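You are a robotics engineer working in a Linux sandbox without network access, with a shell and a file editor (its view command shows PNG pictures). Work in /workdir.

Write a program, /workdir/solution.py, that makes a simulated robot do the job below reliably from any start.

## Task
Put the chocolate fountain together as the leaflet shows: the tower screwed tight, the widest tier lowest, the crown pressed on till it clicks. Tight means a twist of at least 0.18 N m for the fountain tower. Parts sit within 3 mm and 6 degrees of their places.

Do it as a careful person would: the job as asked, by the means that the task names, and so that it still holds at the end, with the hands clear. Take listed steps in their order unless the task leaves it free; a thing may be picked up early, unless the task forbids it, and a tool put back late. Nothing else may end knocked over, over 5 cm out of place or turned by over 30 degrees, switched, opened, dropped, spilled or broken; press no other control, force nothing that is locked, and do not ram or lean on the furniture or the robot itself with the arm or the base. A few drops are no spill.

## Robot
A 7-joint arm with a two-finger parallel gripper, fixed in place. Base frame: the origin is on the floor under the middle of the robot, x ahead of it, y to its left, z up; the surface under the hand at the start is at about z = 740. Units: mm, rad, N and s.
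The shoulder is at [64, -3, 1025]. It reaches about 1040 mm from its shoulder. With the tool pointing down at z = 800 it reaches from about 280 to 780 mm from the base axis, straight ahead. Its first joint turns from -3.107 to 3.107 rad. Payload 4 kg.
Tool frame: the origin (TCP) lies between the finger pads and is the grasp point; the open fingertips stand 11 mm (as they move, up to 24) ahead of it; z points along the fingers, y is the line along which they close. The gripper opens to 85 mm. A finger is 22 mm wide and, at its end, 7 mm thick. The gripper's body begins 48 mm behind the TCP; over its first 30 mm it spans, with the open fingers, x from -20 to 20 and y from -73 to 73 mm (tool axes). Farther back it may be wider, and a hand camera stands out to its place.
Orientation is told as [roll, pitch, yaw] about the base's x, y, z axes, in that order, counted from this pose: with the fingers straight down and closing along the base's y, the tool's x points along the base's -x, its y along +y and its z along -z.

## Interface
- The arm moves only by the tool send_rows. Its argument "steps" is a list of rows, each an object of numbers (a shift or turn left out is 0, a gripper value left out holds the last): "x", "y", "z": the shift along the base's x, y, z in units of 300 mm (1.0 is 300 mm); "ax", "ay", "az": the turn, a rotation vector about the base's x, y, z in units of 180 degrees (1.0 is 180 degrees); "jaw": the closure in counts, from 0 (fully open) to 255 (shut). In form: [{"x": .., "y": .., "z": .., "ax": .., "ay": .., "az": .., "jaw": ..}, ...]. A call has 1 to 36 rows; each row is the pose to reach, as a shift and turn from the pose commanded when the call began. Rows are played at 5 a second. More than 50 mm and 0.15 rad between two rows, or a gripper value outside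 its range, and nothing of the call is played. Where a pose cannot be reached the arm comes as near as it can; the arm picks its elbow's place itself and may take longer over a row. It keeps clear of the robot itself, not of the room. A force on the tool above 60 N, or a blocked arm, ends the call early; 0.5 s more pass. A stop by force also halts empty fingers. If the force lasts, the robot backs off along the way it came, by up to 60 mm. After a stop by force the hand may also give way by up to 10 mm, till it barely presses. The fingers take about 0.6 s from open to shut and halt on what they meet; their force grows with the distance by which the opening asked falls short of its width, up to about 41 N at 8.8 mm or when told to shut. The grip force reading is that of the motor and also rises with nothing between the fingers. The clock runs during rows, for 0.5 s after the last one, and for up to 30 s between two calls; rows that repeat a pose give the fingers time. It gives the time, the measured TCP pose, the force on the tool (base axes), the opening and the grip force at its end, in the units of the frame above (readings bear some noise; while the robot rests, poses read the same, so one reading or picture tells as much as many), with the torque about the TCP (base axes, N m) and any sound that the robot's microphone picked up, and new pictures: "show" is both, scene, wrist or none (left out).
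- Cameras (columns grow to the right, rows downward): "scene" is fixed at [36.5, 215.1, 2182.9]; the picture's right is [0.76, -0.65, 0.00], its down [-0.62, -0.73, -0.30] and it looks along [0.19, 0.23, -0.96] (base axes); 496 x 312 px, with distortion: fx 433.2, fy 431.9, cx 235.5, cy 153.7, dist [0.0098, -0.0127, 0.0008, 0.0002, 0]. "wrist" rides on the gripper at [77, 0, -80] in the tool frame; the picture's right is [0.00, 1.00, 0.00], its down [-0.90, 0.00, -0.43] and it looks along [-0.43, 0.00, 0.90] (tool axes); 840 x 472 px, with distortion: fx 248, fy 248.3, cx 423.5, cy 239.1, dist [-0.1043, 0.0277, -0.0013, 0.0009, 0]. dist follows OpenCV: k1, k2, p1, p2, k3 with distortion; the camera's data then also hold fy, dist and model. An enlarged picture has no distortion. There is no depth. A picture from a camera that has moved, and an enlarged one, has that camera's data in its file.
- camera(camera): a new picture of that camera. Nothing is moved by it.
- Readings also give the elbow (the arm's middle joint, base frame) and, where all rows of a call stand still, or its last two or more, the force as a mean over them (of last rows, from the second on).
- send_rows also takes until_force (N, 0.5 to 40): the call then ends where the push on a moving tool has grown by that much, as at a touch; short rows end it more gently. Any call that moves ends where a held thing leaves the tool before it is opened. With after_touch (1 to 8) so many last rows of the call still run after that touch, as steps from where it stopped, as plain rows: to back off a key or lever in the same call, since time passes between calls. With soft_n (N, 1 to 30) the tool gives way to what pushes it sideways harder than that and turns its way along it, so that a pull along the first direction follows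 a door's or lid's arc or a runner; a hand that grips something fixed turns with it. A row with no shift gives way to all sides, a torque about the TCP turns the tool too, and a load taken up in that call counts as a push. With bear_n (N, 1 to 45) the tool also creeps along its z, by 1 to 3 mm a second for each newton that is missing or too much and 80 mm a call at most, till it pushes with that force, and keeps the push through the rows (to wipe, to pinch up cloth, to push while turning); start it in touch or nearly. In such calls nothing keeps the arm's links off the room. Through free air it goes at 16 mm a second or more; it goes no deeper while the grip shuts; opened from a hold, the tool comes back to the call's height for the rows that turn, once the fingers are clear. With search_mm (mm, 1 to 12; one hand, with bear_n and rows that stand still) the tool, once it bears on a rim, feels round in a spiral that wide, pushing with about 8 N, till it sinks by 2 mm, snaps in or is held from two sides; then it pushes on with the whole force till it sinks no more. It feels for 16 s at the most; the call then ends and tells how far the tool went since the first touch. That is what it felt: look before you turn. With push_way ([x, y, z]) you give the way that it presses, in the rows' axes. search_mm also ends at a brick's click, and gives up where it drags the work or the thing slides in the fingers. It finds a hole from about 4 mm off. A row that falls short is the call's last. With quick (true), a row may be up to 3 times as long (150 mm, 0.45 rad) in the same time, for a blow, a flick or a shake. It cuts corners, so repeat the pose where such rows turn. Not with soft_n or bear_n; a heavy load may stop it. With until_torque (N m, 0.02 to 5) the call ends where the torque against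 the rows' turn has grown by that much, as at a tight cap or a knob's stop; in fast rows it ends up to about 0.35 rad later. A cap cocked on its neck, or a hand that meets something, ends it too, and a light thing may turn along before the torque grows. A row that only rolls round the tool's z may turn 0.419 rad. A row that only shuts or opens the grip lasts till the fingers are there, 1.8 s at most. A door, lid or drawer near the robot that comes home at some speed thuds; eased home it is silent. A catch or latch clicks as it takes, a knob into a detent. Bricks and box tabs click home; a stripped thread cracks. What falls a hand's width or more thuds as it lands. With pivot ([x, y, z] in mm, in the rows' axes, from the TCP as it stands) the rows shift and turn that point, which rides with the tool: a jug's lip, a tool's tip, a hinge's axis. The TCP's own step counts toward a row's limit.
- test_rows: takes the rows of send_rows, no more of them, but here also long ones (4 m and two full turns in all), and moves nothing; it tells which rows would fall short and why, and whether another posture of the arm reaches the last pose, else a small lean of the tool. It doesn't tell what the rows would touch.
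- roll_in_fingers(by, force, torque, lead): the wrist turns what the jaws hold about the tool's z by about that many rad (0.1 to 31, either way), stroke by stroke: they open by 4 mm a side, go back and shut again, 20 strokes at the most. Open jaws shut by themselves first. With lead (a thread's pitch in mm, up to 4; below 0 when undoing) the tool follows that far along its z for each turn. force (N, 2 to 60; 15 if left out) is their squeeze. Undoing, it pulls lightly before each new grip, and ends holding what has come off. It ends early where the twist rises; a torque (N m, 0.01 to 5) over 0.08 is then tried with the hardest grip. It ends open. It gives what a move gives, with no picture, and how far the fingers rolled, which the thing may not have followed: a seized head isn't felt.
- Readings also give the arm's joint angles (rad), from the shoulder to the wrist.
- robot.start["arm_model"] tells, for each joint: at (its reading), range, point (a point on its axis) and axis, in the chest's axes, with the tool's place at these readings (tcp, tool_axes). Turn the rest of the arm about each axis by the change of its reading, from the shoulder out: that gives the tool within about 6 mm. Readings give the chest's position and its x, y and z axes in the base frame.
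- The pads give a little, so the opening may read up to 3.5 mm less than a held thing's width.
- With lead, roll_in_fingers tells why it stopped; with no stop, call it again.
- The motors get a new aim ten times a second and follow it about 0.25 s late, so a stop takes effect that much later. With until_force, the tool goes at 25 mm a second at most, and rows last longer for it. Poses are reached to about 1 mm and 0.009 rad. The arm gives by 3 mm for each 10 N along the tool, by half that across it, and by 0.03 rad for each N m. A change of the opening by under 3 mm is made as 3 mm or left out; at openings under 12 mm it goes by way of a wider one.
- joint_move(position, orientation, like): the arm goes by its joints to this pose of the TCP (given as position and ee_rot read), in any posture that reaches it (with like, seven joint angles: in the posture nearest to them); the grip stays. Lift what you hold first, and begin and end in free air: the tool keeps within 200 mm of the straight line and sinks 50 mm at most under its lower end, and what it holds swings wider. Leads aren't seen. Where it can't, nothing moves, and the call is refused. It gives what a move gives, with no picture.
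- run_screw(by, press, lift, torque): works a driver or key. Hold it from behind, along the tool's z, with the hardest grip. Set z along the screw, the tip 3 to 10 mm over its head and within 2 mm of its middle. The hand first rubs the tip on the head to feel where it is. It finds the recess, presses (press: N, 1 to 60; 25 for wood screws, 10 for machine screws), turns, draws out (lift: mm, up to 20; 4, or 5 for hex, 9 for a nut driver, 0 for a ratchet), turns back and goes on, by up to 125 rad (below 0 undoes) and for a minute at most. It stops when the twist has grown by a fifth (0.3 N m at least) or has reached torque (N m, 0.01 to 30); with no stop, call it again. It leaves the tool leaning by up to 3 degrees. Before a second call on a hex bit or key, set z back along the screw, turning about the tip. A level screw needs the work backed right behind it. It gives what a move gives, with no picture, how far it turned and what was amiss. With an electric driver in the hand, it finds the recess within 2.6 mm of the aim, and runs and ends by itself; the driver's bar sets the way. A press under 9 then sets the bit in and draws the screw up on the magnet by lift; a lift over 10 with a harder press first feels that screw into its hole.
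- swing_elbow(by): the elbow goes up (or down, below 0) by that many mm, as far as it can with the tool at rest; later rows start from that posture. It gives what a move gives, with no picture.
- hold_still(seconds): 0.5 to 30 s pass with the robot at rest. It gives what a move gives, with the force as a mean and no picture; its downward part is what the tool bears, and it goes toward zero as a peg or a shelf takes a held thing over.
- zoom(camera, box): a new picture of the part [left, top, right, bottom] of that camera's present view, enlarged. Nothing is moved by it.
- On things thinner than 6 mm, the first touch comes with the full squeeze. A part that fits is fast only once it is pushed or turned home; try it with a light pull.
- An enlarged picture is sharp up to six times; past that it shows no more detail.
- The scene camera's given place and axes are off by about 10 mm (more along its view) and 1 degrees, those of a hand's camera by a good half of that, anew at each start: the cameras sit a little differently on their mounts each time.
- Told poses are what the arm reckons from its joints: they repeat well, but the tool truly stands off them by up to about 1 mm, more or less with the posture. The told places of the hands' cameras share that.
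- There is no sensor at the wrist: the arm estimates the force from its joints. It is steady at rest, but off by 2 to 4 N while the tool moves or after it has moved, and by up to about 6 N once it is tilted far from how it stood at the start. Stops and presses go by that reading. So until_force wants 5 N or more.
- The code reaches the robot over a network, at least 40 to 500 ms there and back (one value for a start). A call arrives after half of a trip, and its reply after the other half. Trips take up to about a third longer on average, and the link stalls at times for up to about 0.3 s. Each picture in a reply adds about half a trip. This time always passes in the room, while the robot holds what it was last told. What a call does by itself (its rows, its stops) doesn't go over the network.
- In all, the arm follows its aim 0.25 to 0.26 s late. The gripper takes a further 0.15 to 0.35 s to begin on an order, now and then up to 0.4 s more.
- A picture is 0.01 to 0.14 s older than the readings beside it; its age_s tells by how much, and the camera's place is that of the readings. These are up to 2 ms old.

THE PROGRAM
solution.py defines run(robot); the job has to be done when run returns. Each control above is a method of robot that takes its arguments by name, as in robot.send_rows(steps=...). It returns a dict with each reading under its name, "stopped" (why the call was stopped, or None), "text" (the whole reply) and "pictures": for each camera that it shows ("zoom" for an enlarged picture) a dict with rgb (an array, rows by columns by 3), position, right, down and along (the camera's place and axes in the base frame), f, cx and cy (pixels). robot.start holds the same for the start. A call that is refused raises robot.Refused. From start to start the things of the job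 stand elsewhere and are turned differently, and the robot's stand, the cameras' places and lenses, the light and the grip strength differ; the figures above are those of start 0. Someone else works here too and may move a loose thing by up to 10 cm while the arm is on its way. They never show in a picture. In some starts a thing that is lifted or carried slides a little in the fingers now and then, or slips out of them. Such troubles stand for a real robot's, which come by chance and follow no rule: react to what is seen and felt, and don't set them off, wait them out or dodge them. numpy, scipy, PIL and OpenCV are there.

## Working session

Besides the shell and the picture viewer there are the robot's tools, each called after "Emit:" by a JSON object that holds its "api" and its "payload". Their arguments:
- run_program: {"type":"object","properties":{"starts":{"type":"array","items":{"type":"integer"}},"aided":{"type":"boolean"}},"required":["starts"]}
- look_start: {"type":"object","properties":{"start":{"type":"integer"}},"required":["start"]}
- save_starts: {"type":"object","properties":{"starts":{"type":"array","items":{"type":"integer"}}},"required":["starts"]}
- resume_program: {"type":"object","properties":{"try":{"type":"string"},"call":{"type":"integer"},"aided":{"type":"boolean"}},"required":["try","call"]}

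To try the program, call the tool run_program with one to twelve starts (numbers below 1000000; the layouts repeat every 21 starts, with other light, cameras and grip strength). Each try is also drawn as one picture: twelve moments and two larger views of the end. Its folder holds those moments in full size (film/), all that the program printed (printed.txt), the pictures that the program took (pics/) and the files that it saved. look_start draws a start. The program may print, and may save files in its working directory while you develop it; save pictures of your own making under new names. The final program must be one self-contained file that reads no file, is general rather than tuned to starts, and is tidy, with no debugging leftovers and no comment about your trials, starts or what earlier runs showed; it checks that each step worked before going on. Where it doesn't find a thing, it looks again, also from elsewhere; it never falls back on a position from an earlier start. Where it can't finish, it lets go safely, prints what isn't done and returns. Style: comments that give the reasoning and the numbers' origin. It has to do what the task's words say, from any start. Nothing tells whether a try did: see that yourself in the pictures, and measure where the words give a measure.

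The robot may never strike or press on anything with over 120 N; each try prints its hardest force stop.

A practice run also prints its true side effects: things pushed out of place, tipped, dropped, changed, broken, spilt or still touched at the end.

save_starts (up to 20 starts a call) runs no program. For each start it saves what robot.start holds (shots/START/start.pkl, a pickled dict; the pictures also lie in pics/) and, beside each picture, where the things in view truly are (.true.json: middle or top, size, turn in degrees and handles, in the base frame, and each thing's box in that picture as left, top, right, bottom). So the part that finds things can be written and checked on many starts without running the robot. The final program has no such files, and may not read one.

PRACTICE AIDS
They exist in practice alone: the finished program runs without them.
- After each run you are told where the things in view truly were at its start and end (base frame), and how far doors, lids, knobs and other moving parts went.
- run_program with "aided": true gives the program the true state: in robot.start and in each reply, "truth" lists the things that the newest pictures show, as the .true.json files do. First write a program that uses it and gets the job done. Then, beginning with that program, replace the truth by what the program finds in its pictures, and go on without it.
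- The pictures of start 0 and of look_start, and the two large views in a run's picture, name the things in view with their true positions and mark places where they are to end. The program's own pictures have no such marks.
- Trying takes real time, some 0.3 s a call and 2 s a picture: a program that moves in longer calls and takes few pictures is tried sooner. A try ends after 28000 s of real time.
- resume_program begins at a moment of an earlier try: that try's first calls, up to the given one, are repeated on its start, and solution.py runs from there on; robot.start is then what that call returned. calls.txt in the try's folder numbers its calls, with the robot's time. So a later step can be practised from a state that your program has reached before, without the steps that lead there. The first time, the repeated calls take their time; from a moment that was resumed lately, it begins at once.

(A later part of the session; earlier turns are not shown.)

```bash
cd /workdir; cat src/60_scout.py; cat src/40_arm.py
```

```text
# --------------------------------------------------------------------------- looking around

# Views of the motor for the camera's calibration, far apart in direction, distance and place in
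# the picture: azimuth from straight out, tilt, distance, spot.  The last ones are spares.
CALIBRATION_VIEWS = [(0, 0.45, 420, (0, -0.3)), (-0.8, 0.8, 310, (0.45, -0.3)), (0.5, 0.75, 310, (-0.45, -0.2)),
                     (1.3, 0.15, 270, (0.3, 0)), (-1.4, 0.2, 270, (-0.3, -0.35)),
                     (-0.5, 0.1, 300, (0.4, 0.2)), (0.7, 0.3, 350, (-0.4, 0.1)), (-0.2, 0.7, 340, (0, 0.1))]
# Rounds of the survey, each looking from elsewhere: the camera's (u, v) over the board, the tool's
# tilt, and the (v from, v to) that the picture takes in.
SURVEY_ROUNDS = [
    [(200, -80, 0.35, -225, 225), (170, 0, 0.75, 20, 330), (-170, 0, 0.75, 20, 330), (-200, -80, 0.35, -225, 225)],
    [(-290, 40, 0.4, -200, 200), (0, -140, 0.45, -225, 225), (290, 40, 0.4, -200, 200)],
    [(90, 90, 0.4, -120, 300), (-90, 90, 0.4, -120, 300), (-320, -130, 0.4, -225, 150), (320, -130, 0.4, -225, 150)]]


class Scout:
    """Takes the camera round, and keeps the planner's picture of the table up to date."""

    def __init__(self, planner):
        self.planner, self.arm = planner, planner.arm
        self.overview = None        # the first view, from high over the table
        self.misses = []            # parts at places where they were expected, but not got hold of

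    def go_to_see(self, point, azimuth, tilt, distance, spot=(0, 0), held=None):
        """Puts the camera where it sees the point at that spot of its picture (in focal lengths),
        or as nearly so as the arm and the room allow.  Tells whether it got there."""
        changes = combinations((0, -0.2, 0.2, -0.4, 0.4), (0, -0.12, 0.12, 0.25), (0, -0.1, 0.1, 0.25))
        R = np.array([leaning(azimuth + a, tilt + t) for a, t, _ in changes])
        rays = R @ unit(np.r_[spot, 1] @ CAMERA_AXES)
        p = point - distance * (1 + changes[:, 2:]) * rays - R @ CAMERA_AT
        return self.go_to_best(p, R, np.abs(changes) @ [2, 4, 5], held, 0.15)

    def go_to_best(self, p, R, cost, held, travel):
        planner = self.planner
        try:
            planner.go(planner.best([p], R, cost + planner.held_cost(p, R, held), [self.arm.gap],
                                    bend=planner.bend(held), travel=travel), held)
        except NoWay:
            log('no way to see', p[0])  # DEV
            return False
        return True

    def sight(self, body, others, held=None):
        """Close views of the body's top from two sides.  If it can, the hand doesn't turn for them:
        the camera's errors are then the same as on a held part, and cancel."""
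        arm, views = self.arm, []
        home, level, aside = arm.p, arm.R, unit(arm.R[:, 1] * [1, 1, 0])
        turned = np.array([leaning(a, tilt) for a in np.arange(12) * np.pi / 6 for tilt in (0.3, 0.8)])
        for side in (1, -1):
            shifts = combinations((20, 40, 70, 110), (0, -35, 35, -70, 70, -120, 120))
            rays = turned @ unit(np.array([0.55 * side, -0.35, 1]) @ CAMERA_AXES)
            p = np.vstack([home + shifts @ [side * aside, np.cross(UP, aside)]]
                          + [body.top - distance * rays - turned @ CAMERA_AT for distance in (240, 340)])
            R = np.array([level] * len(shifts) + 2 * list(turned))
            counts = []
            for pose in zip(p, R):
                view = View.planned(*pose, arm.gap, arm.mount)
                view.held, view.berth = held and held.moved(*pose), 6.0       # no peeping between the fingers
                counts.append(np.sum(view.edges_of(body, others)[0][:, 2] > body.top[2] - 25))
            share = np.array(counts) / max(*counts, 1)
            cost = np.r_[np.linalg.norm(shifts, axis=1) / 80, np.repeat([3, 3.5], len(turned))] + 6 * (1 - share)
            if self.go_to_best(p, R, np.where(share > 0.4, cost, np.inf), held, 0.5):
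                log('  vantage', (arm.p - home) @ aside, (arm.p - home) @ np.cross(UP, aside), angle(arm.R[:, 2], level[:, 2]), max(counts))  # DEV
                skin = body.skin()
                views.append(arm.look(skin[skin[:, 2] > body.top[2] - 30], 12))
                views[-1].held = held and held.moved(arm.p, arm.R)
        if not views:
            raise Trouble('there is no place from which to see the %s' % body.shape.name)
        return views

    def get_bearings(self):
        """Finds the table and the motor, and calibrates the wrist camera on the motor."""
        arm, planner = self.arm, self.planner
        # The scene camera is aimed at the work; its picture is too coarse for more than that.
        scene = arm.robot.start['pictures']['scene']
        aim = scene['position'] + np.array(scene['along']) * (BOARD_Z - scene['position'][2]) / scene['along'][2]
        out = np.arctan2(*(aim - arm.shoulder)[1::-1])
        # The arm may start beside a wall and with its elbow anywhere.  So it first draws in, facing the work,
        # with the upper arm upright: from there the first and third joints can be set straight on the spot.
        first = np.clip(arm.q[0], out - 2.8, out + 2.8)
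        wrist = (0, 1.69) if arm.q[5] > 0 else (np.copysign(2.9, arm.q[4]), -1.69)
        arm.swing(np.array([first, 0, first - out, 1.45, *wrist, np.clip(arm.q[6], -2.7, 2.7)]))
        log('in', arm.p, arm.q, arm.reply['elbow'])  # DEV
        for aside in (0, -0.15, 0.15, -0.3, 0.3, -0.45):
            R = leaning(out + aside, 0.3)
            p = arm.shoulder + 420 * heading(out + aside) + 260 * UP - R @ CAMERA_AT
            if not self.go_to_best(p[None], R[None], 0, None, 0.15):
                continue
            arm.mount[:] = 0
            overview = arm.look()
            merit, table = find_table([overview], aim + 70 * heading(out), out + np.radians(np.arange(-150, -29)), 180)
            board = Slab(table.point(0, BOARD_HALF[1] + 30 - table.half[1]), table.yaw, BOARD_HALF)
            planner.bench = Bench(table, board, Slab(board.point(0, BOARD_HALF[1] + 15), table.yaw, table.half))
            seeds = list(Search([overview], planner.bench).seeds(MOTOR, [UP], 1))
            log('table', merit, table.middle, np.degrees(table.yaw), table.half, 'motor', seeds)  # DEV
            if merit < 0.04 or not seeds:
                continue
            motor, views = Body(MOTOR, np.r_[seeds[0][0][:2], BOARD_Z], UP), []
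            for azimuth, *rest in CALIBRATION_VIEWS:
                if len(views) < 5 and self.go_to_see(motor.at(80), out + azimuth, *rest):
                    views.append(arm.look(motor.skin(30), 25))
            motor, misfit = calibrate(motor, views) if views else (motor, np.inf)
            log('calibrated', misfit, arm.mount[:3], np.degrees(arm.mount[3:]), motor.foot)  # DEV
            if misfit < 5:       # standard deviations
                planner.built, self.overview = [motor], overview
                return
        raise Trouble('the motor is not to be seen')

    def sweep(self, places, held=None):
        board, views = self.planner.bench.board, []
        for u, v, tilt, near, far in places:
            point, eye = board.point(u, (near + far) / 2), board.point(u, v, BOARD_Z + 470)
            x, y, z = CAMERA_AXES @ ((point - eye) @ leaning(board.yaw + np.pi / 2, tilt))
            if self.go_to_see(point, board.yaw + np.pi / 2, tilt, np.linalg.norm(point - eye), (x / z, y / z), held):
                views.append(self.arm.look(board.point(*combinations((u - 270, u + 270), (near, far)).T), 0))
        return views

    def find_stack(self, views):
        """The motor, with all that is on it, may have been moved by up to 100 mm."""
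        if not views:
            raise Trouble('there is no place from which to see the motor')
        built = self.planner.built
        widest = max(built, key=lambda body: body.shape.radius)
        others = [body for body in built if body is not widest]
        fits = [fit(slide(widest, view, 125, others)[1], views, slack=(10, 10, 1), lean=0.01) for view in views]
        seen = max(fits, key=lambda f: f.marks)
        log('stack', seen.match, seen.marks, seen.body.foot - widest.foot)  # DEV
        if seen.marks < 0.35:
            raise Trouble('the motor is not to be seen')
        self.planner.shift_stack(seen.body.foot - widest.foot)

    def find_parts(self, views, wanted, least):
        """Brings the list of loose parts up to date, and gives those of the wanted shapes (a list
        with repeats) that are missing or in doubt.  least: the merit that a new find must have; a part that was
        left on the stack is believed to be elsewhere only if it is seen there beyond doubt."""
        planner = self.planner
        if not planner.surveyed:
            table, wide = planner.bench.table, views + [self.overview]
            table = find_table(wide, table.middle, table.yaw + np.radians(np.arange(-3, 3.1, 0.2)), 45)[1]
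            board = find_board(views, table)
            planner.bench = Bench(table, board, find_leaflet(wide, table, board))
        self.find_stack(views)
        search = Search(views, planner.bench, planner.built + planner.bench.fixtures()[:2], self.misses)
        loose, missing = search.recall([body for body in planner.loose if not repeats(body, self.misses)]), []
        # What is easily told by colour or size goes first and is then out of the way.
        for shape in [BOWL, RING, CROWN] + TIERS + [AUGER, TOWER, SLEEVE]:
            number = wanted.count(shape) - sum(body.shape is shape for body in loose)
            if number > 0:
                lying = shape is TOWER or shape is AUGER and planner.surveyed
                perched = any(body.shape is shape for body in planner.perched)
                found = search.find(shape, [UP, *heading(np.arange(24 * lying) * np.pi / 24)], number,
                                    0.62 if perched else least, planner.surveyed and not perched and shape is wanted[0])
                for seen in found: log('  found', show(seen.body), seen.merit)  # DEV
                loose += [seen.body for seen in found]
                missing += [shape] * (number - sum(not repeats(seen.body, self.misses) for seen in found))
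        planner.loose, planner.lost, planner.surveyed = loose, [], True
        log('missing', [shape.name for shape in missing])  # DEV
        dbg('survey', views, search.known)  # DEV
        return missing


# --------------------------------------------------------------------------------- the arm

REST = np.diag([-1.0, 1.0, -1.0])      # the tool's axes at roll = pitch = yaw = 0
WRIST_BACK = 310.0                     # from the TCP to the sixth joint, as in the arm's model


def tool_axes(z, x):
    """Tool orientations with the fingers along z and the camera as far as may be toward x."""
    z = unit(z)
    y = unit(np.cross(z, x))
    return np.stack([np.cross(y, z), y, z], -1)


def leaning(azimuth, tilt):
    """The fingers lean from straight down toward the azimuth; the camera is on the upper side."""
    out = heading(azimuth)
    return tool_axes(out * np.sin(tilt) - UP * np.cos(tilt), out * np.cos(tilt) + UP * np.sin(tilt))


def pad_points(gap):
    """The corners and edges of the finger pads, in the tool frame."""
    tip = tip_ahead(gap)
    return np.array([(x, side * (gap / 2 + y), tip - z) for x in (-11, 0, 11) for side in (-1, 1)
                     for y, z in ((0, 0), (7.5, 0), (0, 12), (12.5, 7), (12.5, 20), (0, 26), (12.5, 33))])


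def hand_balls(gap):
    """Balls (x, y, z, radius) in the tool frame that cover the hand behind the pads.  Read off
    pictures of the hand from two sides, with the fingers open, half shut and shut."""
    tip, y = tip_ahead(gap), gap / 2
    knuckle, elbow = np.array([y + 24, tip - 47]), np.array([57 + gap / 14, -62 - gap / 4])
    balls = []
    for side in (-1, 1):
        for a, b, xs, r in (([y + 7, tip - 42], knuckle, (-6, 6), 8), (knuckle, elbow, (-6, 6), 8),
                            ([y + 7, tip - 45], [13, -78], (-13, 13), 7)):
            balls += [(x, side * b_y, b_z, r) for x in xs for b_y, b_z in np.linspace(a, b, 4)]
        balls += [(x, side * 14, -56, 8) for x in (-12, 0, 12)] + [(0, side * 14, -70, 21), (0, side * 30, -86, 21)]
    balls += [(x, 0, -56, 8) for x in (-12, 0, 12)]
    balls += [(27 * np.cos(t), 27 * np.sin(t), -110, 13) for t in np.arange(8) * np.pi / 4]
    balls += [(0, 0, -z, 40) for z in range(130, 250, 28)] + [(0, 0, -272, 50), (0, 0, -WRIST_BACK, 66)]
    balls += [(-43, 0, -93, 17), (-43, 0, -108, 17)]                        # cable box
    balls += [(79, 0, -98, 19), (62, 0, -104, 10), (48, 0, -110, 10)]       # camera and its stalk
    balls += [(x, y, -152, 18) for x in (42, 62) for y in (-34, -11, 11, 34)]   # the wrist's own housing
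    return np.array(balls, float)


def placed(points, p, R):
    """Tool-frame points in the base frame, for one pose or many."""
    return p[..., None, :] + points @ np.swapaxes(R, -1, -2)


LINK_RADII = np.array([55.0, 62, 56, 52, 50, 50])


def link_centres(elbow, wrist):
    """Where the balls stand that cover the upper arm's end, the elbow and the forearm."""
    return np.stack([0.75 * elbow] + [elbow + s * (wrist - elbow) for s in (0, 0.2, 0.4, 0.6, 0.8)], -2)


def to_mast(points):
    """Distance to the robot's own mast and the head on it, as triangulated from scene pictures."""
    return np.minimum(np.linalg.norm(points[..., :2] - [-60, 175], axis=-1) - 35,
                      np.linalg.norm(points - [-40, 190, 1540], axis=-1) - 115)


class Arm:
    """The robot's readings, kinematics and plain moves."""

    def __init__(self, robot):
        self.robot = robot
        model, chest = robot.start['arm_model'], np.array(robot.start['chest position'])
        self.zero, self.points, self.axes = np.array(model['at']), model['point'] + chest, unit(model['axis'])
        self.tcp, self.tool = model['tcp'] + chest, Rotation.from_matrix(np.transpose(model['tool_axes'])).as_matrix()
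        self.limits = np.array(model['range'])
        upright = self.forward(np.zeros(7))[2][0]
        self.shoulder = np.r_[upright[0, :2], upright[1, 2]]
        self.upper, self.fore = upright[3, 2] - upright[1, 2], upright[5, 2] - upright[3, 2]
        self.mount, self.heard, self.slipped = np.zeros(6), '', False
        self.note(robot.start)

    def note(self, reply):
        self.reply = reply
        self.p = np.array(reply['position'], float)
        self.R = Rotation.from_euler('xyz', reply['ee_rot']).as_matrix() @ REST
        self.q, self.gap = np.array(reply['joint angles']), reply['finger_gap']
        self.heard += str(reply.get('heard', ''))
        self.slipped |= 'left the tool' in (reply.get('stopped') or '')
        if reply.get('heard') or (reply.get('stopped') and 'the force o' not in reply['stopped']): log('  NOTE', reply['clock'], reply.get('heard'), reply['stopped'], self.p, self.gap)  # DEV
        return reply

    def forward(self, q):
        """TCP, tool axes and joint places for rows of joint angles."""
        q = np.atleast_2d(q)
        R, shift, joints = np.eye(3)[None], np.zeros((len(q), 3)), []
        for i in range(7):
            joints.append(R @ self.points[i] + shift)
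            R = R @ turn(np.outer(q[:, i] - self.zero[i], self.axes[i]))
            shift = joints[-1] - R @ self.points[i]
        return R @ self.tcp + shift, R @ self.tool, np.stack(joints, 1)

    def postures(self, p, R, bend=0):
        """Six postures for each pose (wrist bent either way; elbow up or swung away from the mast),
        their costs, and the balls round their links.  The cost grows near a joint's stop, near the
        mast and near a singularity: at all of these the arm would move its elbow unasked.
        bend: the sign that the sixth joint must have, if any."""
        wrist = p - WRIST_BACK * R[..., 2] - self.shoulder
        reach, out = np.linalg.norm(wrist, axis=-1), np.hypot(wrist[..., 0], wrist[..., 1])
        q4 = np.arccos(np.clip((reach ** 2 - self.upper ** 2 - self.fore ** 2) / (2 * self.upper * self.fore), -1, 1))
        postures = []
        for q3 in (0.0, -0.55, -1.1):
            aside = np.arcsin(np.clip(-self.fore * np.sin(q4) * np.sin(q3) / out, -1, 1))
            q1 = np.arctan2(wrist[..., 1], wrist[..., 0]) - aside
            q2 = (np.arctan2(out * np.cos(aside), wrist[..., 2])
                  - np.arctan2(self.fore * np.sin(q4) * np.cos(q3), self.upper + self.fore * np.cos(q4)))
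            forearm = (turn(np.outer(q1, UP)) @ turn(np.outer(q2, [0, 1, 0])) @ turn(-q3 * UP)
                       @ turn(np.outer(q4, [0, 1, 0])))
            W = np.swapaxes(forearm, -1, -2) @ R * [-1, -1, 1]
            postures += [np.stack([q1, q2, q3 + 0 * q1, q4, -np.arctan2(s * W[..., 1, 2], s * W[..., 0, 2]),
                                   s * np.arccos(np.clip(W[..., 2, 2], -1, 1)),
                                   -np.arctan2(s * W[..., 2, 1], -s * W[..., 2, 0])], -1) for s in (1, -1)]
        q = np.array(postures)
        elbow = self.upper * (heading(q[..., 0]) * np.sin(q[..., 1:2]) + UP * np.cos(q[..., 1:2]))
        links = self.shoulder + link_centres(elbow, wrist)
        mast = (to_mast(links) - LINK_RADII).min(-1)
        room = np.minimum(q - self.limits[:, 0], self.limits[:, 1] - q).min(-1)
        cost = (8 * np.maximum(0.3 - room, 0) + 8 * np.maximum(0.45 - np.abs(q[..., 5]), 0) - 0.5 * q[..., 2]
                + 8 * np.maximum(0.55 - q4, 0) + 0.02 * np.maximum(280 - out, 0) + 0.05 * np.maximum(40 - mast, 0))
        usable = (room > 0.07) & (q4 > 0.25) & (np.abs(q[..., 5]) > 0.2) & (out > 200) & (mast > 12)
        return q, np.where(usable & (bend * q[..., 5] >= 0), cost, np.inf), links

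    def rows(self, poses, gap=None, **options):
        """Plays poses (p, R) as rows.  Rows count from the pose last commanded, which differs from
        the measured one only by the arm's sag; so counting from the measured pose cancels that."""
        steps = []
        for p, R in poses:
            values = np.r_[(p - self.p) / 300, Rotation.from_matrix(R @ self.R.T).as_rotvec() / np.pi]
            steps.append(dict(zip(('x', 'y', 'z', 'ax', 'ay', 'az'), values.tolist())))
            if gap is not None:
                steps[-1]['jaw'] = int(np.clip(round((85 - gap) / 0.335), 0, 255))   # 0.335 mm a count
        return self.note(self.robot.send_rows(steps=steps, **options))

    def line(self, p, R=None, stride=30.0, **options):
        """Goes straight to a pose, stride mm to a row; tells whether the call was stopped."""
        R = self.R if R is None else R
        spin = Rotation.from_matrix(R @ self.R.T).as_rotvec()
        n = int(min(max(np.linalg.norm(p - self.p) / stride, np.linalg.norm(spin) / 0.1), 35)) + 1
        poses = [(self.p + s * (p - self.p), turn(s * spin) @ self.R) for s in np.arange(1, n + 1) / n]
        return bool(self.rows(poses, **options)['stopped'])

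    def set_gap(self, gap):
        self.rows([(self.p, self.R)], gap=gap)
        self.slipped = False

    def swing(self, q, pose=None):
        """Goes to a posture along the straight line in joint space, which the planner has checked;
        in short legs, so that the arm keeps to it.  pose: where the TCP is to end exactly."""
        for end in np.linspace(self.q, q, int(np.abs(q - self.q).max() / 0.8) + 2)[1:]:
            (p,), (R,), (joints,) = self.forward(end)
            if pose is not None and np.allclose(end, q):
                p, R = pose
            try:
                self.note(self.robot.joint_move(position=p.tolist(), like=end.tolist(),
                                                orientation=Rotation.from_matrix(R @ REST).as_euler('xyz').tolist()))
            except self.robot.Refused:
                log('REFUSED', self.q, end)  # DEV
                # Close to its mast the arm refuses joint moves, but rows take the hand the same way.
                self.rows([*zip(*self.forward(np.linspace(self.q, end, 31)[1:])[:2]), (p, R)])
            # With the upper arm upright, the first and third joints stand in for each other; so places are compared.
            astray = (np.linalg.norm(self.forward(self.q)[2][0] - joints, axis=1).max() > 100
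                      or abs(self.q[6] - end[6]) > 1.5)
            if self.reply['stopped'] or astray: log('  SWING', end, self.q, self.reply['stopped'])  # DEV
            if self.reply['stopped'] or np.linalg.norm(self.p - p) > 25 or astray:
                raise Trouble('the arm fell short on its way (%s)' % self.reply['stopped'])

    def look(self, points=None, margin=10.0):
        """An enlarged wrist picture that takes in the points; without any, the whole view."""
        box = [0, 0, 840, 472]
        if points is not None:
            # The told lens: f = 248 px and barrel distortion; the box is given in its picture.
            c = ((points - self.p) @ self.R - CAMERA_AT - self.mount[:3]) @ CAMERA_AXES.T
            xy = np.clip(c[:, :2] / np.maximum(c[:, 2:], 20), [-1.9, -1.1], [1.9, 1.1])
            r2 = np.minimum((xy * xy).sum(1, keepdims=True), 3)
            uv = [423.5, 239.1] + 248 * xy * (1 - 0.1043 * r2 + 0.0277 * r2 * r2)
            half = (uv.max(0) - uv.min(0)) / 2 + 248 * margin / max(c[:, 2].mean(), 50)
            half = np.array([420, 236]) * np.clip((half / [420, 236]).max(), 1 / 6, 1)
            middle = np.clip((uv.max(0) + uv.min(0)) / 2, half, [840, 472] - half)
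            box = np.round(np.r_[middle - half, middle + half]).astype(int).tolist()
        picture = self.robot.zoom(camera='wrist', box=box)['pictures']['zoom']
        # The arm may have settled a little since the last reading; the picture has its present pose.
        axes = np.array([picture[k] for k in ('right', 'down', 'along')])
        self.R = Rotation.from_matrix(axes.T @ CAMERA_AXES).as_matrix()
        self.p = picture['position'] - self.R @ CAMERA_AT
        return View(picture, (self.p, self.R), self.gap, self.mount)
```

```bash
cd /workdir; ls runs | tail -15; cat my/devtail.py; cat my/st.py; cat my/drop.py; cat my/cfg.py
```

```text
042_start77
042_start78
042_start79
043_start80
043_start81
043_start82
043_start84
043_start85
043_start86
043_start87
043_start88
043_start89
043_start90
043_start91
043_start92

# ---- development helpers
np.set_printoptions(precision=2,suppress=True,linewidth=170)
import time as _time
_T0=_time.time(); _N=[0]
import builtins as _b
_LOG=open('log.txt','a')
def print(*a,**k):
    _b.print(*a,file=_LOG,flush=True)
    if str(a[0]).startswith(('Setback','Not done','The fountain','Could not')): _b.print(*a)
def log(*a): print(*[np.round(x,2) if isinstance(x,(float,np.floating,np.ndarray)) else x for x in a])
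def show(b): return '%s foot %s tilt %.1f az %.0f'%(b.shape.name,b.foot.round(1),np.degrees(angle(b.axis,UP)),np.degrees(np.arctan2(b.axis[1],b.axis[0])))
def dbg(name,views,bodies,others=()):
    import pickle,os
    os.makedirs('dbg',exist_ok=True)
    _N[0]+=1
    for k,view in enumerate(views):
        im=view.rgb.copy()
        for b in bodies:
            _,uv,_,_=view.edges_of(b,[o for o in list(bodies)+list(others) if o is not b],96)
            for q in uv: cv2.circle(im,tuple(np.round(q*16).astype(int)),12,(0,255,0),-1,cv2.LINE_AA,4)
        cv2.imwrite('dbg/%03d_%s%d.jpg'%(_N[0],name,k),im[...,::-1])
    pk=lambda b:None if b is None else (b.shape.name,b.foot,b.axis)
    pickle.dump(dict(views=[dict(pic=dict(rgb=cv2.imencode('.png',v.rgb)[1],position=v.told_eye,right=v.told_axes[0],down=v.told_axes[1],along=v.told_axes[2],f=v.f,cx=v.centre[0],cy=v.centre[1]),tool=v.tool,gap=v.gap,mount=v.mount.copy(),held=pk(v.held)) for v in views],bodies=[pk(b) for b in bodies],others=[pk(b) for b in others]),open('dbg/%03d_%s.pkl'%(_N[0],name),'wb'))
    print('    [dbg %03d %s]'%(_N[0],name))
def truth(job,shape):
    if 'truth' not in job.arm.robot.start: return
    T=job.arm.robot.camera(camera='wrist').get('truth',[])
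    for t in T:
        if shape is None or shape.name in t['name'] and (shape.name!='wide tier' or t['name']=='wide tier') or 'motor' in t['name']: print('  TRUTH',t['name'],t['centre'],t['foot_top_z'],'tilt',t['tilt'],'yaw',t['yaw'])
def sound(arm): return [l for l in arm.reply['text'].splitlines() if any(w in l for w in ('sound','heard','click','thud'))]
import pickle as _pk
class Counter:
    def __init__(s,robot,n=0): s._r=robot; s.n=n; s.start=robot.start; s.Refused=robot.Refused
    def __getattr__(s,k):
        f=getattr(s._r,k)
        def g(**kw):
            s.n+=1; return f(**kw)
        return g
def _names():
    d={k:v for k,v in globals().items() if isinstance(v,(type,Shape)) and k not in('tier','Rotation')}
    d.update({'T%d'%i:t for i,t in enumerate(TIERS)}); return d
def checkpoint(job,name):
    ids={id(v):k for k,v in _names().items()}
    class P(_pk.Pickler):
        def persistent_id(s,o): return 'ROBOT' if isinstance(o,Counter) or o is job.mishaps else ids.get(id(o))
    n=job.arm.robot.n
    with open('state_%03d.pkl'%n,'wb') as f: P(f).dump(job)
    print('== checkpoint',n,name,'t=%.0f'%job.arm.reply.get('clock',0),'real %.0f'%(_time.time()-_T0))
def restore(robot,path):
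    N=_names(); N['ROBOT']=Counter(robot,int(path[-7:-4]))
    class U(_pk.Unpickler):
        def persistent_load(s,k): return N[k]
    job=U(open(path,'rb')).load()
    if not hasattr(job,'sure'): job.sure=job._sure; job.planner.bumps=[]; job.steps=STEPS[-len(job.steps):]
    job.mishaps=Trouble,robot.Refused,ValueError,IndexError,cv2.error
    if not hasattr(job.arm,'slipped'): job.arm.slipped=False
    if not hasattr(job.planner,'lost'): job.planner.lost=[]
    return job
_run=run
def run(robot): _run(Counter(robot))
# offline: sources + restore of a saved state
exec(open('/workdir/my/dev.py').read())
import pickle as _pk
class Dummy:
    start={}; Refused=type('Refused',(Exception,),{}); n=0
def _names():
    d={k:v for k,v in globals().items() if isinstance(v,(type,Shape)) and k not in('tier','Rotation')}
    d.update({'T%d'%i:t for i,t in enumerate(TIERS)}); return d
def state(path):
    N=_names(); N['ROBOT']=Dummy()
    class U(_pk.Unpickler):
        def persistent_load(s,k): return N[k]
    job=U(open('/workdir/runs/'+path,'rb')).load()
    if not hasattr(job,'sure'): job.sure=True; job.planner.bumps=[]; job.steps=STEPS[-len(job.steps):]
    if not hasattr(job.arm,'slipped'): job.arm.slipped=False
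    if not hasattr(job.planner,'lost'): job.planner.lost=[]
    return job
def truth(*a): pass
def checkpoint(*a): pass

# practice only: lets parts fall on the way, to exercise the recovery
_go=Planner.go; _JOB=[]; _DONE=set()
_init=Job.__init__
def _i(self,robot):
    _init(self,robot); _JOB.append(self); self.rng=np.random.default_rng(int(abs(robot.start['pictures']['scene']['position'][0])*1000)+SALT)
Job.__init__=_i
def go(self,plan,held=None):
    job=_JOB[0]; arm=self.arm; key=len(job.steps)
    if held is None or key in _DONE or held.shape is not job.steps[0].shape or not np.isfinite(plan.cost): return _go(self,plan,held)
    _DONE.add(key)
    if job.rng.random()>CHANCE.get(held.shape,CHANCE[None]): return _go(self,plan,held)
    qs=[arm.q]+list(self.route(plan,held)); Q=np.vstack([np.linspace(a,b,int(np.abs(b-a).max()/0.024)+2)[1:] for a,b in zip(qs,qs[1:])])
    P,R,_=arm.forward(Q); n=int(job.rng.uniform(*SPAN)*len(Q))
    k=0
    for q in qs[1:]:
        j=int(np.argmin(np.abs(Q-q).sum(1)))
        if j<n-3: arm.swing(q); k=j
    if n-3>k: arm.swing(Q[n-3])
    k=max(n-3,k)+1
    log('DROP',held.shape.name,'at',held.moved(P[min(n,len(P)-1)],R[min(n,len(P)-1)]).middle,'frac',n/len(Q),'motor',self.built[0].foot)
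    arm.rows([(P[min(i,len(P)-1)],R[min(i,len(P)-1)]) for i in range(k,k+4)],gap=min(job.grip.width+10,85))
    arm.robot.hold_still(seconds=2)
    arm.set_gap(0)
    T=arm.robot.camera(camera='scene').get('truth',[])
    for t in T:
        if t['name'].endswith(held.shape.name) and (held.shape.name!='wide tier' or t['name']=='wide tier'): print('LANDED',t['name'],t['centre'],t['foot_top_z'],'tilt',t['tilt'])
    raise Trouble('practice drop of the %s'%held.shape.name)
Planner.go=go
_tr=truth
def truth(job,shape):
    if shape is None: return _tr(job,job.steps[0].shape)
SALT=3; SPAN=(0.08,0.5); CHANCE={None:0.3,SLEEVE:0.2}
```

```bash
cd /workdir; grep -n -i -A14 "grip auger" runs/043_start84/log.txt | cut -c1-190 | head -110
```

```text
138:grip auger True 1.28 tilt -30.0 [ 98.51   0.   183.71] open 32
139-  seen auger foot [522.7 455.7 752.3] tilt 0.3 az -74 moved [ 1.25  0.02 -1.01] 0.74 0.68 0.92
140-    [dbg 033 take]
141-  seen auger foot [522.9 455.4 751.7] tilt 0.1 az 169 moved [-0.14  0.21 -0.69] 0.73 0.66 0.91
142-    [dbg 034 take]
143-  gap 13.7 36.7 [-0.5, -0.6, -0.3]
144-  lifted [ 0.73  0.28 60.11]
145-  held [-0.95 -0.11 -2.21] [ 0.14  0.75 -0.08] y -0.23 0.01 0.82 0.84
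146-    [dbg 035 held]
147-DROP auger at [481.1  457.95 973.09] frac 0.1 motor [260.41 523.78 752.  ]
148-LANDED spiral auger [378.0, 422.0, 763.0] [748.0, 779.0] tilt 90
149-Setback: practice drop of the auger.
150-  TRUTH fountain motor [261.0, 524.0, 806.0] [752.0, 860.0] tilt 0 yaw -44.0
151-  TRUTH spiral auger [378.0, 422.0, 763.0] [748.0, 779.0] tilt 90 yaw -77.0
152-== checkpoint 195 auger t=450 real 498
--
158:grip auger True 8.69 tilt 75.0 [-191.43    0.     69.37] open 23
159-  seen auger foot [476.2 444.6 763.1] tilt 89.6 az -167 moved [-0.13  0.13 -2.23] 0.71 0.7 1.0
160-    [dbg 037 take]
161-Setback: the auger has moved.
162-  TRUTH fountain motor [261.0, 524.0, 806.0] [752.0, 860.0] tilt 0 yaw -44.0
163-  TRUTH spiral auger [378.0, 422.0, 763.0] [748.0, 779.0] tilt 90 yaw -77.0
164-== checkpoint 214 auger t=491 real 537
165:grip auger False 3.28 tilt 90.0 [-100.      0.     17.81] open 40
166-  seen auger foot [476.  444.6 763. ] tilt 89.8 az -167 moved [-0.26  0.2  -0.46] 0.71 0.83 1.0
167-    [dbg 038 take]
168-  seen auger foot [476.1 444.5 763. ] tilt 90.1 az -167 moved [ 0.1  -0.09 -0.49] 0.69 0.79 1.0
169-    [dbg 039 take]
170-  gap 21.8 36.7 [1.8, -1.0, -0.8]
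171-  lifted [-0.77  0.98 60.47]
172-  held [-0.29  0.32 -0.54] [ 0.   -0.16  0.07] y 0.09 0.0 0.7 0.76
173-    [dbg 040 held]
174-  held [ 0.14  0.33 -0.98] [ 0.   -0.4  -0.14] y 0.17 0.0 0.66 0.8
175-    [dbg 041 held]
176-  touch stopped in row 13: the force on the tool [0.08 0.46 6.63] [1.8, 0.8, 2.0] [0.01, 0.05, -0.04]
177-  down stopped in row 13: the force o [0.08 0.46 0.63]
178-== checkpoint 232 auger t=536 real 582
179:grip auger True 4.17 tilt 90.0 [-135.      0.     17.81] open 40
180-  seen auger foot [523.6 304.5 762.8] tilt 89.8 az 136 moved [5.23 4.63 0.15] 0.65 0.78 0.83
181-    [dbg 042 take]
182-  seen auger foot [522.6 305.5 762.1] tilt 89.7 az 136 moved [-1.03  0.96 -0.52] 0.68 0.7 0.84
183-    [dbg 043 take]
184-  gap 21.5 37.1 [1.3, -0.9, 0.5]
185-  lifted [ 4.34  5.37 61.64]
186-  held [-1.52 -0.15 -1.15] [ 0.   -0.62  0.13] y 0.07 0.0 0.68 0.68
187-    [dbg 044 held]
188-  held [ 0. -0. -0.] [ 0. -0. -0.] y 0.07 0.0 0.67 0.66
189-    [dbg 045 held]
190-  touch stopped in row 14: the force on the tool [0.27 0.3  5.48] [1.4, 0.4, -1.4] [-0.06, -0.04, 0.07]
191-  down stopped in row 14: the force o [ 0.27  0.3  -0.52]
192-== checkpoint 247 auger t=566 real 621
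193:grip auger True 4.15 tilt 90.0 [-135.      0.     17.81] open 40
194-  seen auger foot [517.2 300.1 762.9] tilt 90.2 az 136 moved [-0.64  1.25 -0.4 ] 0.66 0.72 0.87
195-    [dbg 046 take]
196-  seen auger foot [517.  300.1 762.1] tilt 89.7 az 136 moved [-0.17  0.05  0.02] 0.68 0.71 0.87
197-    [dbg 047 take]
198-  gap 21.5 36.8 [-1.0, -1.0, 0.9]
199-  lifted [-2.01  1.36 60.64]
200-  held [-1.43 -0.06 -1.19] [-0.01 -0.66 -0.03] y 0.44 -0.01 0.71 0.72
201-    [dbg 048 held]
202-  held [-0. -0. -0.] [-0.  0.  0.] y 0.44 -0.01 0.68 0.68
203-    [dbg 049 held]
204-  touch stopped in row 14: the force on the tool [0.84 0.25 5.45] [1.5, -0.6, 0.1] [0.15, 0.16, -0.01]
205-  down stopped in row 14: the force o [ 0.84  0.25 -0.55]
206-== checkpoint 262 auger t=595 real 655
207:grip auger True 4.13 tilt 90.0 [-135.      0.     17.81] open 40
208-  seen auger foot [517.4 299.5 761.9] tilt 89.7 az 135 moved [-0.75  0.79 -0.58] 0.68 0.73 0.98
209-    [dbg 050 take]
210-  seen auger foot [517.1 299.5 761.2] tilt 89.5 az 135 moved [-0.22  0.09 -0.28] 0.67 0.7 0.99
211-    [dbg 051 take]
212-  gap 21.5 37.1 [1.7, -1.0, -0.3]
213-  lifted [-1.52  0.7  60.38]
214-  held [ 0.5  -0.28  2.07] [-0.    0.75  0.04] y -0.1 0.0 0.65 0.61
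215-    [dbg 052 held]
216-  held [-0.87  0.7  -2.39] [ 0.   -1.03 -0.25] y 0.16 -0.0 0.69 0.67
217-    [dbg 053 held]
218-  touch stopped in row 15: the force on the tool [ 0.39 -0.31  4.7 ] [2.4, -0.3, 0.6] [0.08, 0.39, 0.02]
219-  down stopped in row 15: the force o [ 0.39 -0.31 -1.3 ]
220-== checkpoint 277 auger t=625 real 691
221:grip auger True 4.13 tilt 90.0 [-135.      0.     17.81] open 40
222-  seen auger foot [518.4 299.3 762.9] tilt 90.2 az 136 moved [-0.19  0.23 -0.37] 0.62 0.74 0.9
223-    [dbg 054 take]
224-  seen auger foot [518.  299.3 762.6] tilt 90.0 az 136 moved [-0.29  0.09 -0.06] 0.66 0.71 0.91
225-    [dbg 055 take]
226-  gap 21.5 37.0 [2.5, -1.2, -1.0]
227-  lifted [-2.34  0.   60.77]
228-  held [-1.11 -0.25 -0.65] [-0.   -0.38 -0.19] y 0.3 -0.0 0.64 0.65
229-    [dbg 056 held]
230-  held [-0.27 -0.04 -0.9 ] [-0.   -0.31  0.02] y 0.28 -0.0 0.65 0.68
231-    [dbg 057 held]
232-  touch stopped in row 14: the force on the tool [-0.1   0.38  5.44] [-0.1, -1.2, -0.1] [0.29, -0.14, -0.03]
233-  down stopped in row 14: the force o [-0.1   0.38 -0.56]
234-== checkpoint 292 auger t=652 real 720
235:grip auger True 4.16 tilt 90.0 [-135.      0.     17.81] open 40
236-  seen auger foot [517.9 300.  762.2] tilt 90.0 az 136 moved [-0.38  0.37 -0.67] 0.64 0.74 0.86
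237-    [dbg 058 take]
238-  seen auger foot [518.3 299.7 761.3] tilt 89.5 az 136 moved [ 0.45 -0.32 -0.12] 0.64 0.69 0.86
239-    [dbg 059 take]
240-  gap 21.5 36.7 [2.8, -1.6, -1.1]
241-  lifted [-0.57 -0.12 59.96]
242-  held [ 0.8  -0.16 -1.83] [-0.   -0.89  0.26] y 0.02 0.0 0.68 0.7
243-    [dbg 060 held]
244-  held [-1.43 -0.01  0.22] [ 0.    0.04 -0.02] y -0.02 0.0 0.67 0.68
245-    [dbg 061 held]
246-  touch stopped in row 14: the force on the tool [0.05 0.06 6.05] [1.9, 0.7, 0.0] [0.01, 0.09, -0.02]
247-  down stopped in row 14: the force o [0.05 0.06 0.05]
248-== checkpoint 307 auger t=682 real 753
249:grip auger True 4.17 tilt 90.0 [-135.      0.     17.81] open 40
250-  seen auger foot [518.3 299.2 763.3] tilt 90.0 az 136 moved [ 0.08 -0.26  0.32] 0.67 0.81 0.86
251-    [dbg 062 take]
```

```bash
cd /workdir; cat src/10_shapes.py
```

```text
"""Puts the chocolate fountain together in the leaflet's order.

Every part is a body of revolution, so one model does for all of them: its cross-section.
The wrist camera finds a part by fitting that model to the edges in enlarged pictures, and a
planner picks a grip and a way that keep the hand clear of all else.  Each part is looked at
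just before it is gripped, measured again in the fingers, and checked in its seat.
Units are mm, rad and N; places are in the base frame unless a name says otherwise.
"""
import itertools
from collections import namedtuple

import cv2
import numpy as np
from scipy.ndimage import maximum_filter, minimum_filter
from scipy.optimize import least_squares
from scipy.sparse.csgraph import dijkstra
from scipy.spatial.transform import Rotation

UP = np.array([0.0, 0.0, 1.0])
TABLE_Z = 740.0                     # told with the task
BOARD_Z = TABLE_Z + 12.0            # the parts are laid out on a board 800 x 340 x 12
BOARD_HALF = np.array([400.0, 170.0])
TABLE_HALF = np.array([458.0, 270.0])       # about the table's size, as deep as parts may have rolled
WALL_GAP = 15.0                             # a wall may rise this close beyond the table's end
STAND_OFF = 60.0                            # a part is looked at from this far before it is gripped


class Trouble(Exception):
    """A step went wrong in a way that a fresh look and another try may mend."""


class NoWay(Trouble):
    """There is no safe way to a pose; the arm is still in free air."""


class Moved(Trouble):
    """A part is seen a little off its place, and its grip has to be planned anew."""


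def unit(v):
    v = np.asarray(v, float)
    return v / np.maximum(np.linalg.norm(v, axis=-1, keepdims=True), 1e-12)


def turn(rotvec):
    return Rotation.from_rotvec(rotvec).as_matrix()


def angle(a, b):
    return float(np.arccos(np.clip(np.dot(a, b), -1, 1)))


def heading(azimuth):
    return np.stack([np.cos(azimuth), np.sin(azimuth), np.zeros_like(azimuth)], -1)


def turn_onto(a, b):
    """The least turn that takes direction a to direction b."""
    n = np.cross(a, b)
    return turn(angle(a, b) * (unit(n) if np.linalg.norm(n) > 1e-9 else across(a)[0]))


def combinations(*choices):
    """A row for each way to take one value from each of the choices."""
    return np.array(list(itertools.product(*choices)))


def across(axis):
    """Two unit vectors square to the axis and to each other."""
    e = unit(np.cross(axis, [1.0, 0, 0] if abs(axis[0]) < 0.9 else [0, 1.0, 0]))
    return e, np.cross(axis, e)


# ------------------------------------------------------------------------------- the parts

NEAR = 110        # distances to a part are told up to here: the wrist's radius and a margin
WALL = 100        # a wall's edge label is this plus its number, which sets it apart from a rim's


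class Shape:
    """A body of revolution.  section: its (radius, height) corners, outside upward;
    rims: the corners that show as sharp circles; walls: the sides that show an outline; marks: the
    edges (a rim, or WALL + a wall) that tell it from its like, or one of its ends from the other."""

    def __init__(self, name, colour, section, rims, walls, marks=()):
        self.name, self.colour, self.marks = name, colour, marks or rims[:1]
        self.section = np.array(section, float)
        self.rims, self.walls = rims, walls
        self.radius, self.height = self.section.max(0)
        self.size = np.hypot(self.radius, self.height / 2)
        # Signed distance to the section on a 1 mm grid, for clearances.
        z, r = np.meshgrid(np.arange(-NEAR, self.height + NEAR + 1), np.arange(self.radius + NEAR + 1))
        p = np.stack([r, z], -1)[:, :, None]
        a, d = self.section, np.roll(self.section, -1, 0) - self.section
        t = np.clip(((p - a) * d).sum(-1) / (d * d).sum(-1), 0, 1)
        gaps = np.linalg.norm(p - a - t[..., None] * d, axis=-1)
        gaps[..., (a[:, 0] == 0) & (d[:, 0] == 0)] = np.inf       # the axis is no surface
        s = (p[..., 1] + 1e-3 - a[:, 1]) / np.where(d[:, 1] == 0, 1e-9, d[:, 1])
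        inside = ((s > 0) & (s <= 1) & (a[:, 0] + s * d[:, 0] > p[..., 0] + 1e-3)).sum(-1) % 2
        self.field = (gaps.min(-1) * (1 - 2 * inside)).astype(np.float32)


def tier_shape(name, radius, height):
    """A domed skirt under a collar; the bore and the collar are alike on all tiers."""
    neck = height - 14.5
    return Shape(name, 'grey',
                 [(radius, 0), (0.55 * radius + 11, 0.62 * neck), (22.2, neck), (22.2, height), (18.7, height),
                  (17.5, height - 1.3), (17.5, height - 17.3), (21, height - 18), (radius - 2.5, 0)],
                 rims=[0, 2, 3, 5, 6], walls=[2])


# The sections were measured in enlarged pictures of the parts, to about 0.3 mm.
MOTOR = Shape('motor', 'red',
              [(77.5, 0), (77.7, 16), (67.8, 77.8), (60, 82), (12, 85), (12, 105), (10, 108.3), (0, 108.3), (0, 0)],
              rims=[1, 2, 5, 6], walls=[1, 4])
BOWL = Shape('bowl', 'grey', [(66, 0), (92, 42), (89.5, 42), (63.4, 4.2), (12.4, 4), (12.5, 0)],
             rims=[1, 3, 4, 5], walls=[0])
RING = Shape('sealing ring', 'blue', [(24, 0), (24, 6), (14, 6), (12.5, 4.8), (12.5, 1.2), (14, 0)],
             rims=[1, 0, 3, 4], walls=[])
TOWER = Shape('tower', 'grey',
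              [(23.1, 0), (21.1, 40), (17, 40), (17, 190), (15.55, 193), (13.85, 193), (13.85, 0)],
              rims=[0, 1, 2, 4, 5, 6], walls=[0, 2], marks=[0, 1, WALL])
AUGER = Shape('auger', 'grey',
              [(5, 0), (11, 8), (11, 160), (5, 163), (7, 168), (7, 201), (6, 202), (0, 202), (0, 0)],
              rims=[5], walls=[1, 4], marks=[5, WALL + 4])
SLEEVE = Shape('spacer sleeve', 'dark', [(21, 0), (21, 22), (17.5, 22), (17.5, 0)],
               rims=[0, 1, 2, 3], walls=[0], marks=[1, WALL])
CROWN = Shape('crown', 'red',
              [(21.4, 0), (21.4, 12), (29, 28), (26, 28), (13.5, 12.2), (16.8, 12), (16.8, 1.3), (18, 0)],
              rims=[2, 0, 3, 4, 6], walls=[0, 1])
TIERS = [tier_shape('widest tier', 68, 36), tier_shape('wide tier', 57, 34),
         tier_shape('narrow tier', 46, 32), tier_shape('narrowest tier', 35, 30)]
# What is built onto the board: a cup for the auger, a peg, and a stand for the ring.
HOLDER = Shape('holder', None, [(22, 0), (22, 40), (12.5, 40), (12.5, 0)], rims=[0, 1, 2], walls=[0])
PEG = Shape('peg', None, [(11, 0), (11, 30), (0, 30), (0, 0)], rims=[0, 1], walls=[0])
STAND = Shape('stand', None, [(18, 0), (18, 8), (11, 8), (11, 14), (0, 14), (0, 0)], rims=[3], walls=[])
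FIXTURES = {HOLDER: (234, 115), PEG: (149, 114), STAND: (-136, 120)}      # in the board's own frame


class Body(namedtuple('Body', 'shape foot axis')):
    """A shape at a place: foot is the middle of its lower end, axis points to its upper end."""

    def at(self, height):
        return self.foot + height * self.axis

    @property
    def middle(self):
        return self.at(self.shape.height / 2)

    @property
    def top(self):
        return self.at(self.shape.height)

    def moved(self, p, R):
        """From the tool's frame to the base frame, with the tool at (p, R)."""
        return Body(self.shape, p + R @ self.foot, R @ self.axis)

    def seen_from(self, p, R):
        """From the base frame to the frame of a tool at (p, R)."""
        return Body(self.shape, (self.foot - p) @ R, self.axis @ R)

    def lowest(self):
        r, z = self.shape.section.T
        return self.foot[2] + (z * self.axis[2] - r * np.hypot(*self.axis[:2])).min()

    def distance(self, points):
        """Signed distance from the points to the surface, told up to NEAR."""
        d = points - self.foot
        z = d @ self.axis
        r = np.sqrt(np.maximum((d * d).sum(-1) - z * z, 0))
        field = self.shape.field
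        return field[np.minimum(r + 0.5, len(field) - 1).astype(int),
                     np.clip(z + NEAR + 0.5, 0, field.shape[1] - 1).astype(int)]

    def skin(self, spacing=9.0):
        """Points that cover the surface."""
        e, f = across(self.axis)
        points = []
        for a, b in zip(self.shape.section, np.roll(self.shape.section, -1, 0)):
            for r, z in np.linspace(a, b, int(np.linalg.norm(b - a) / spacing) + 1, endpoint=False):
                t = np.linspace(0, 2 * np.pi, int(2 * np.pi * r / spacing) + 1, endpoint=False)
                points.append(self.at(z) + r * (np.outer(np.cos(t), e) + np.outer(np.sin(t), f)))
        return np.vstack(points)

    def hides(self, points, eye):
        """Which points have this body between them and the eye: rays against its cones."""
        o, d = points - self.foot, unit(eye - points)
        oz, dz = (o @ self.axis)[:, None], (d @ self.axis)[:, None]
        r0, z0 = self.shape.section.T
        dr, dh = (np.roll(self.shape.section, -1, 0) - self.shape.section).T
        dh = np.where(dh == 0, 1e-3, dh)
        m, n = r0 + dr / dh * (oz - z0), dr / dh * dz
        a = 1 - dz * dz - n * n
        b = (o * d).sum(1)[:, None] - oz * dz - m * n
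        disc = b * b - a * ((o * o).sum(1)[:, None] - oz * oz - m * m)
        hit = np.zeros(a.shape, bool)
        for sign in (-1, 1):
            t = (sign * np.sqrt(np.maximum(disc, 0)) - b) / np.where(np.abs(a) < 1e-12, 1e-12, a)
            part = (oz + t * dz - z0) / dh
            hit |= (disc > 1e-6) & (t > 1.0) & (part >= 0) & (part <= 1)
        return hit.any(1)

    def outline(self, eye, count=48):
        """The edges that face the eye: points, their tangents and which edge each is on."""
        section, d = self.shape.section, eye - self.foot
        eye_z = d @ self.axis
        eye_r = np.linalg.norm(d - eye_z * self.axis)
        e = unit(d - eye_z * self.axis) if eye_r > 1e-6 else across(self.axis)[0]
        f = np.cross(self.axis, e)
        spacing = 2 * np.pi * max(self.shape.radius, self.shape.height / 4) / count
        points, tangents, lifts, labels = [], [], [], []
        for i in self.shape.rims:
            r, z = section[i]
            t = np.linspace(0, 2 * np.pi, max(int(2 * np.pi * r / spacing), count // 2), endpoint=False)
            out = np.outer(np.cos(t), e) + np.outer(np.sin(t), f)
            points.append(self.at(z) + r * out)
            tangents.append(np.cross(self.axis, out))
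            lifts.append(0 * out)
            labels += [i] * len(t)
        for i in self.shape.walls:
            (r0, z0), (r1, z1) = section[i], section[i + 1]
            cos = (r0 + (r1 - r0) / (z1 - z0) * (eye_z - z0)) / max(eye_r, 1e-6)
            if abs(cos) > 0.97:
                continue
            n = max(int((z1 - z0) / spacing), 3)
            s = (np.arange(n)[:, None] + 0.5) / n
            for sign in (-1, 1):
                out = cos * e + sign * np.sqrt(1 - cos * cos) * f
                a, b = self.at(z0) + r0 * out, self.at(z1) + r1 * out
                points.append(a + s * (b - a))
                tangents.append(np.tile(unit(b - a), (n, 1)))
                lifts.append(np.tile(0.05 * out, (n, 1)))      # lest a wall hide its own outline
                labels += [WALL + i] * n
        points, tangents, lifts = np.vstack(points), np.vstack(tangents), np.vstack(lifts)
        seen = ~self.hides(points + lifts, eye)
        return points[seen], tangents[seen], np.array(labels)[seen]


# -------------------------------------------------------------------------------- the hand

CAMERA_AT = np.array([77.0, 0.0, -80.0])                       # told with the task
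CAMERA_AXES = unit([[0, 1, 0], [-0.902, 0, -0.432], [-0.432, 0, 0.902]])   # right, down, along


def tip_ahead(gap):
    """The fingertips swing on 57 mm links: 11 mm ahead of the TCP when open, 24 when shut."""
    return 11 + 0.93 * (np.sqrt(57.2 ** 2 - (gap / 2 - 4.9) ** 2) - 43.1)


def finger_boxes(gap):
    """(low, high) corners in the tool frame of what the wrist camera sees of the hand."""
    tip, y = tip_ahead(gap), gap / 2
    boxes = [([-20, -42, -100], [20, 42, -54])]
    for x, y0, y1, z0, z1 in ((11, y + 0.5, y + 7, tip - 38, tip - 0.5), (11, y + 0.5, y + 12, tip - 45, tip - 6),
                              (19, y + 2, y + 14, tip - 56, tip - 43), (19, 8 + y / 2, y + 14, tip - 90, tip - 56),
                              (13, y + 8, y + 33, tip - 62, tip - 40), (13, y + 20, y + 44, tip - 95, tip - 54)):
        boxes += [([-x, y0, z0], [x, y1, z1]), ([-x, -y1, z0], [x, -y0, z1])]
    return np.array(boxes, float)
```

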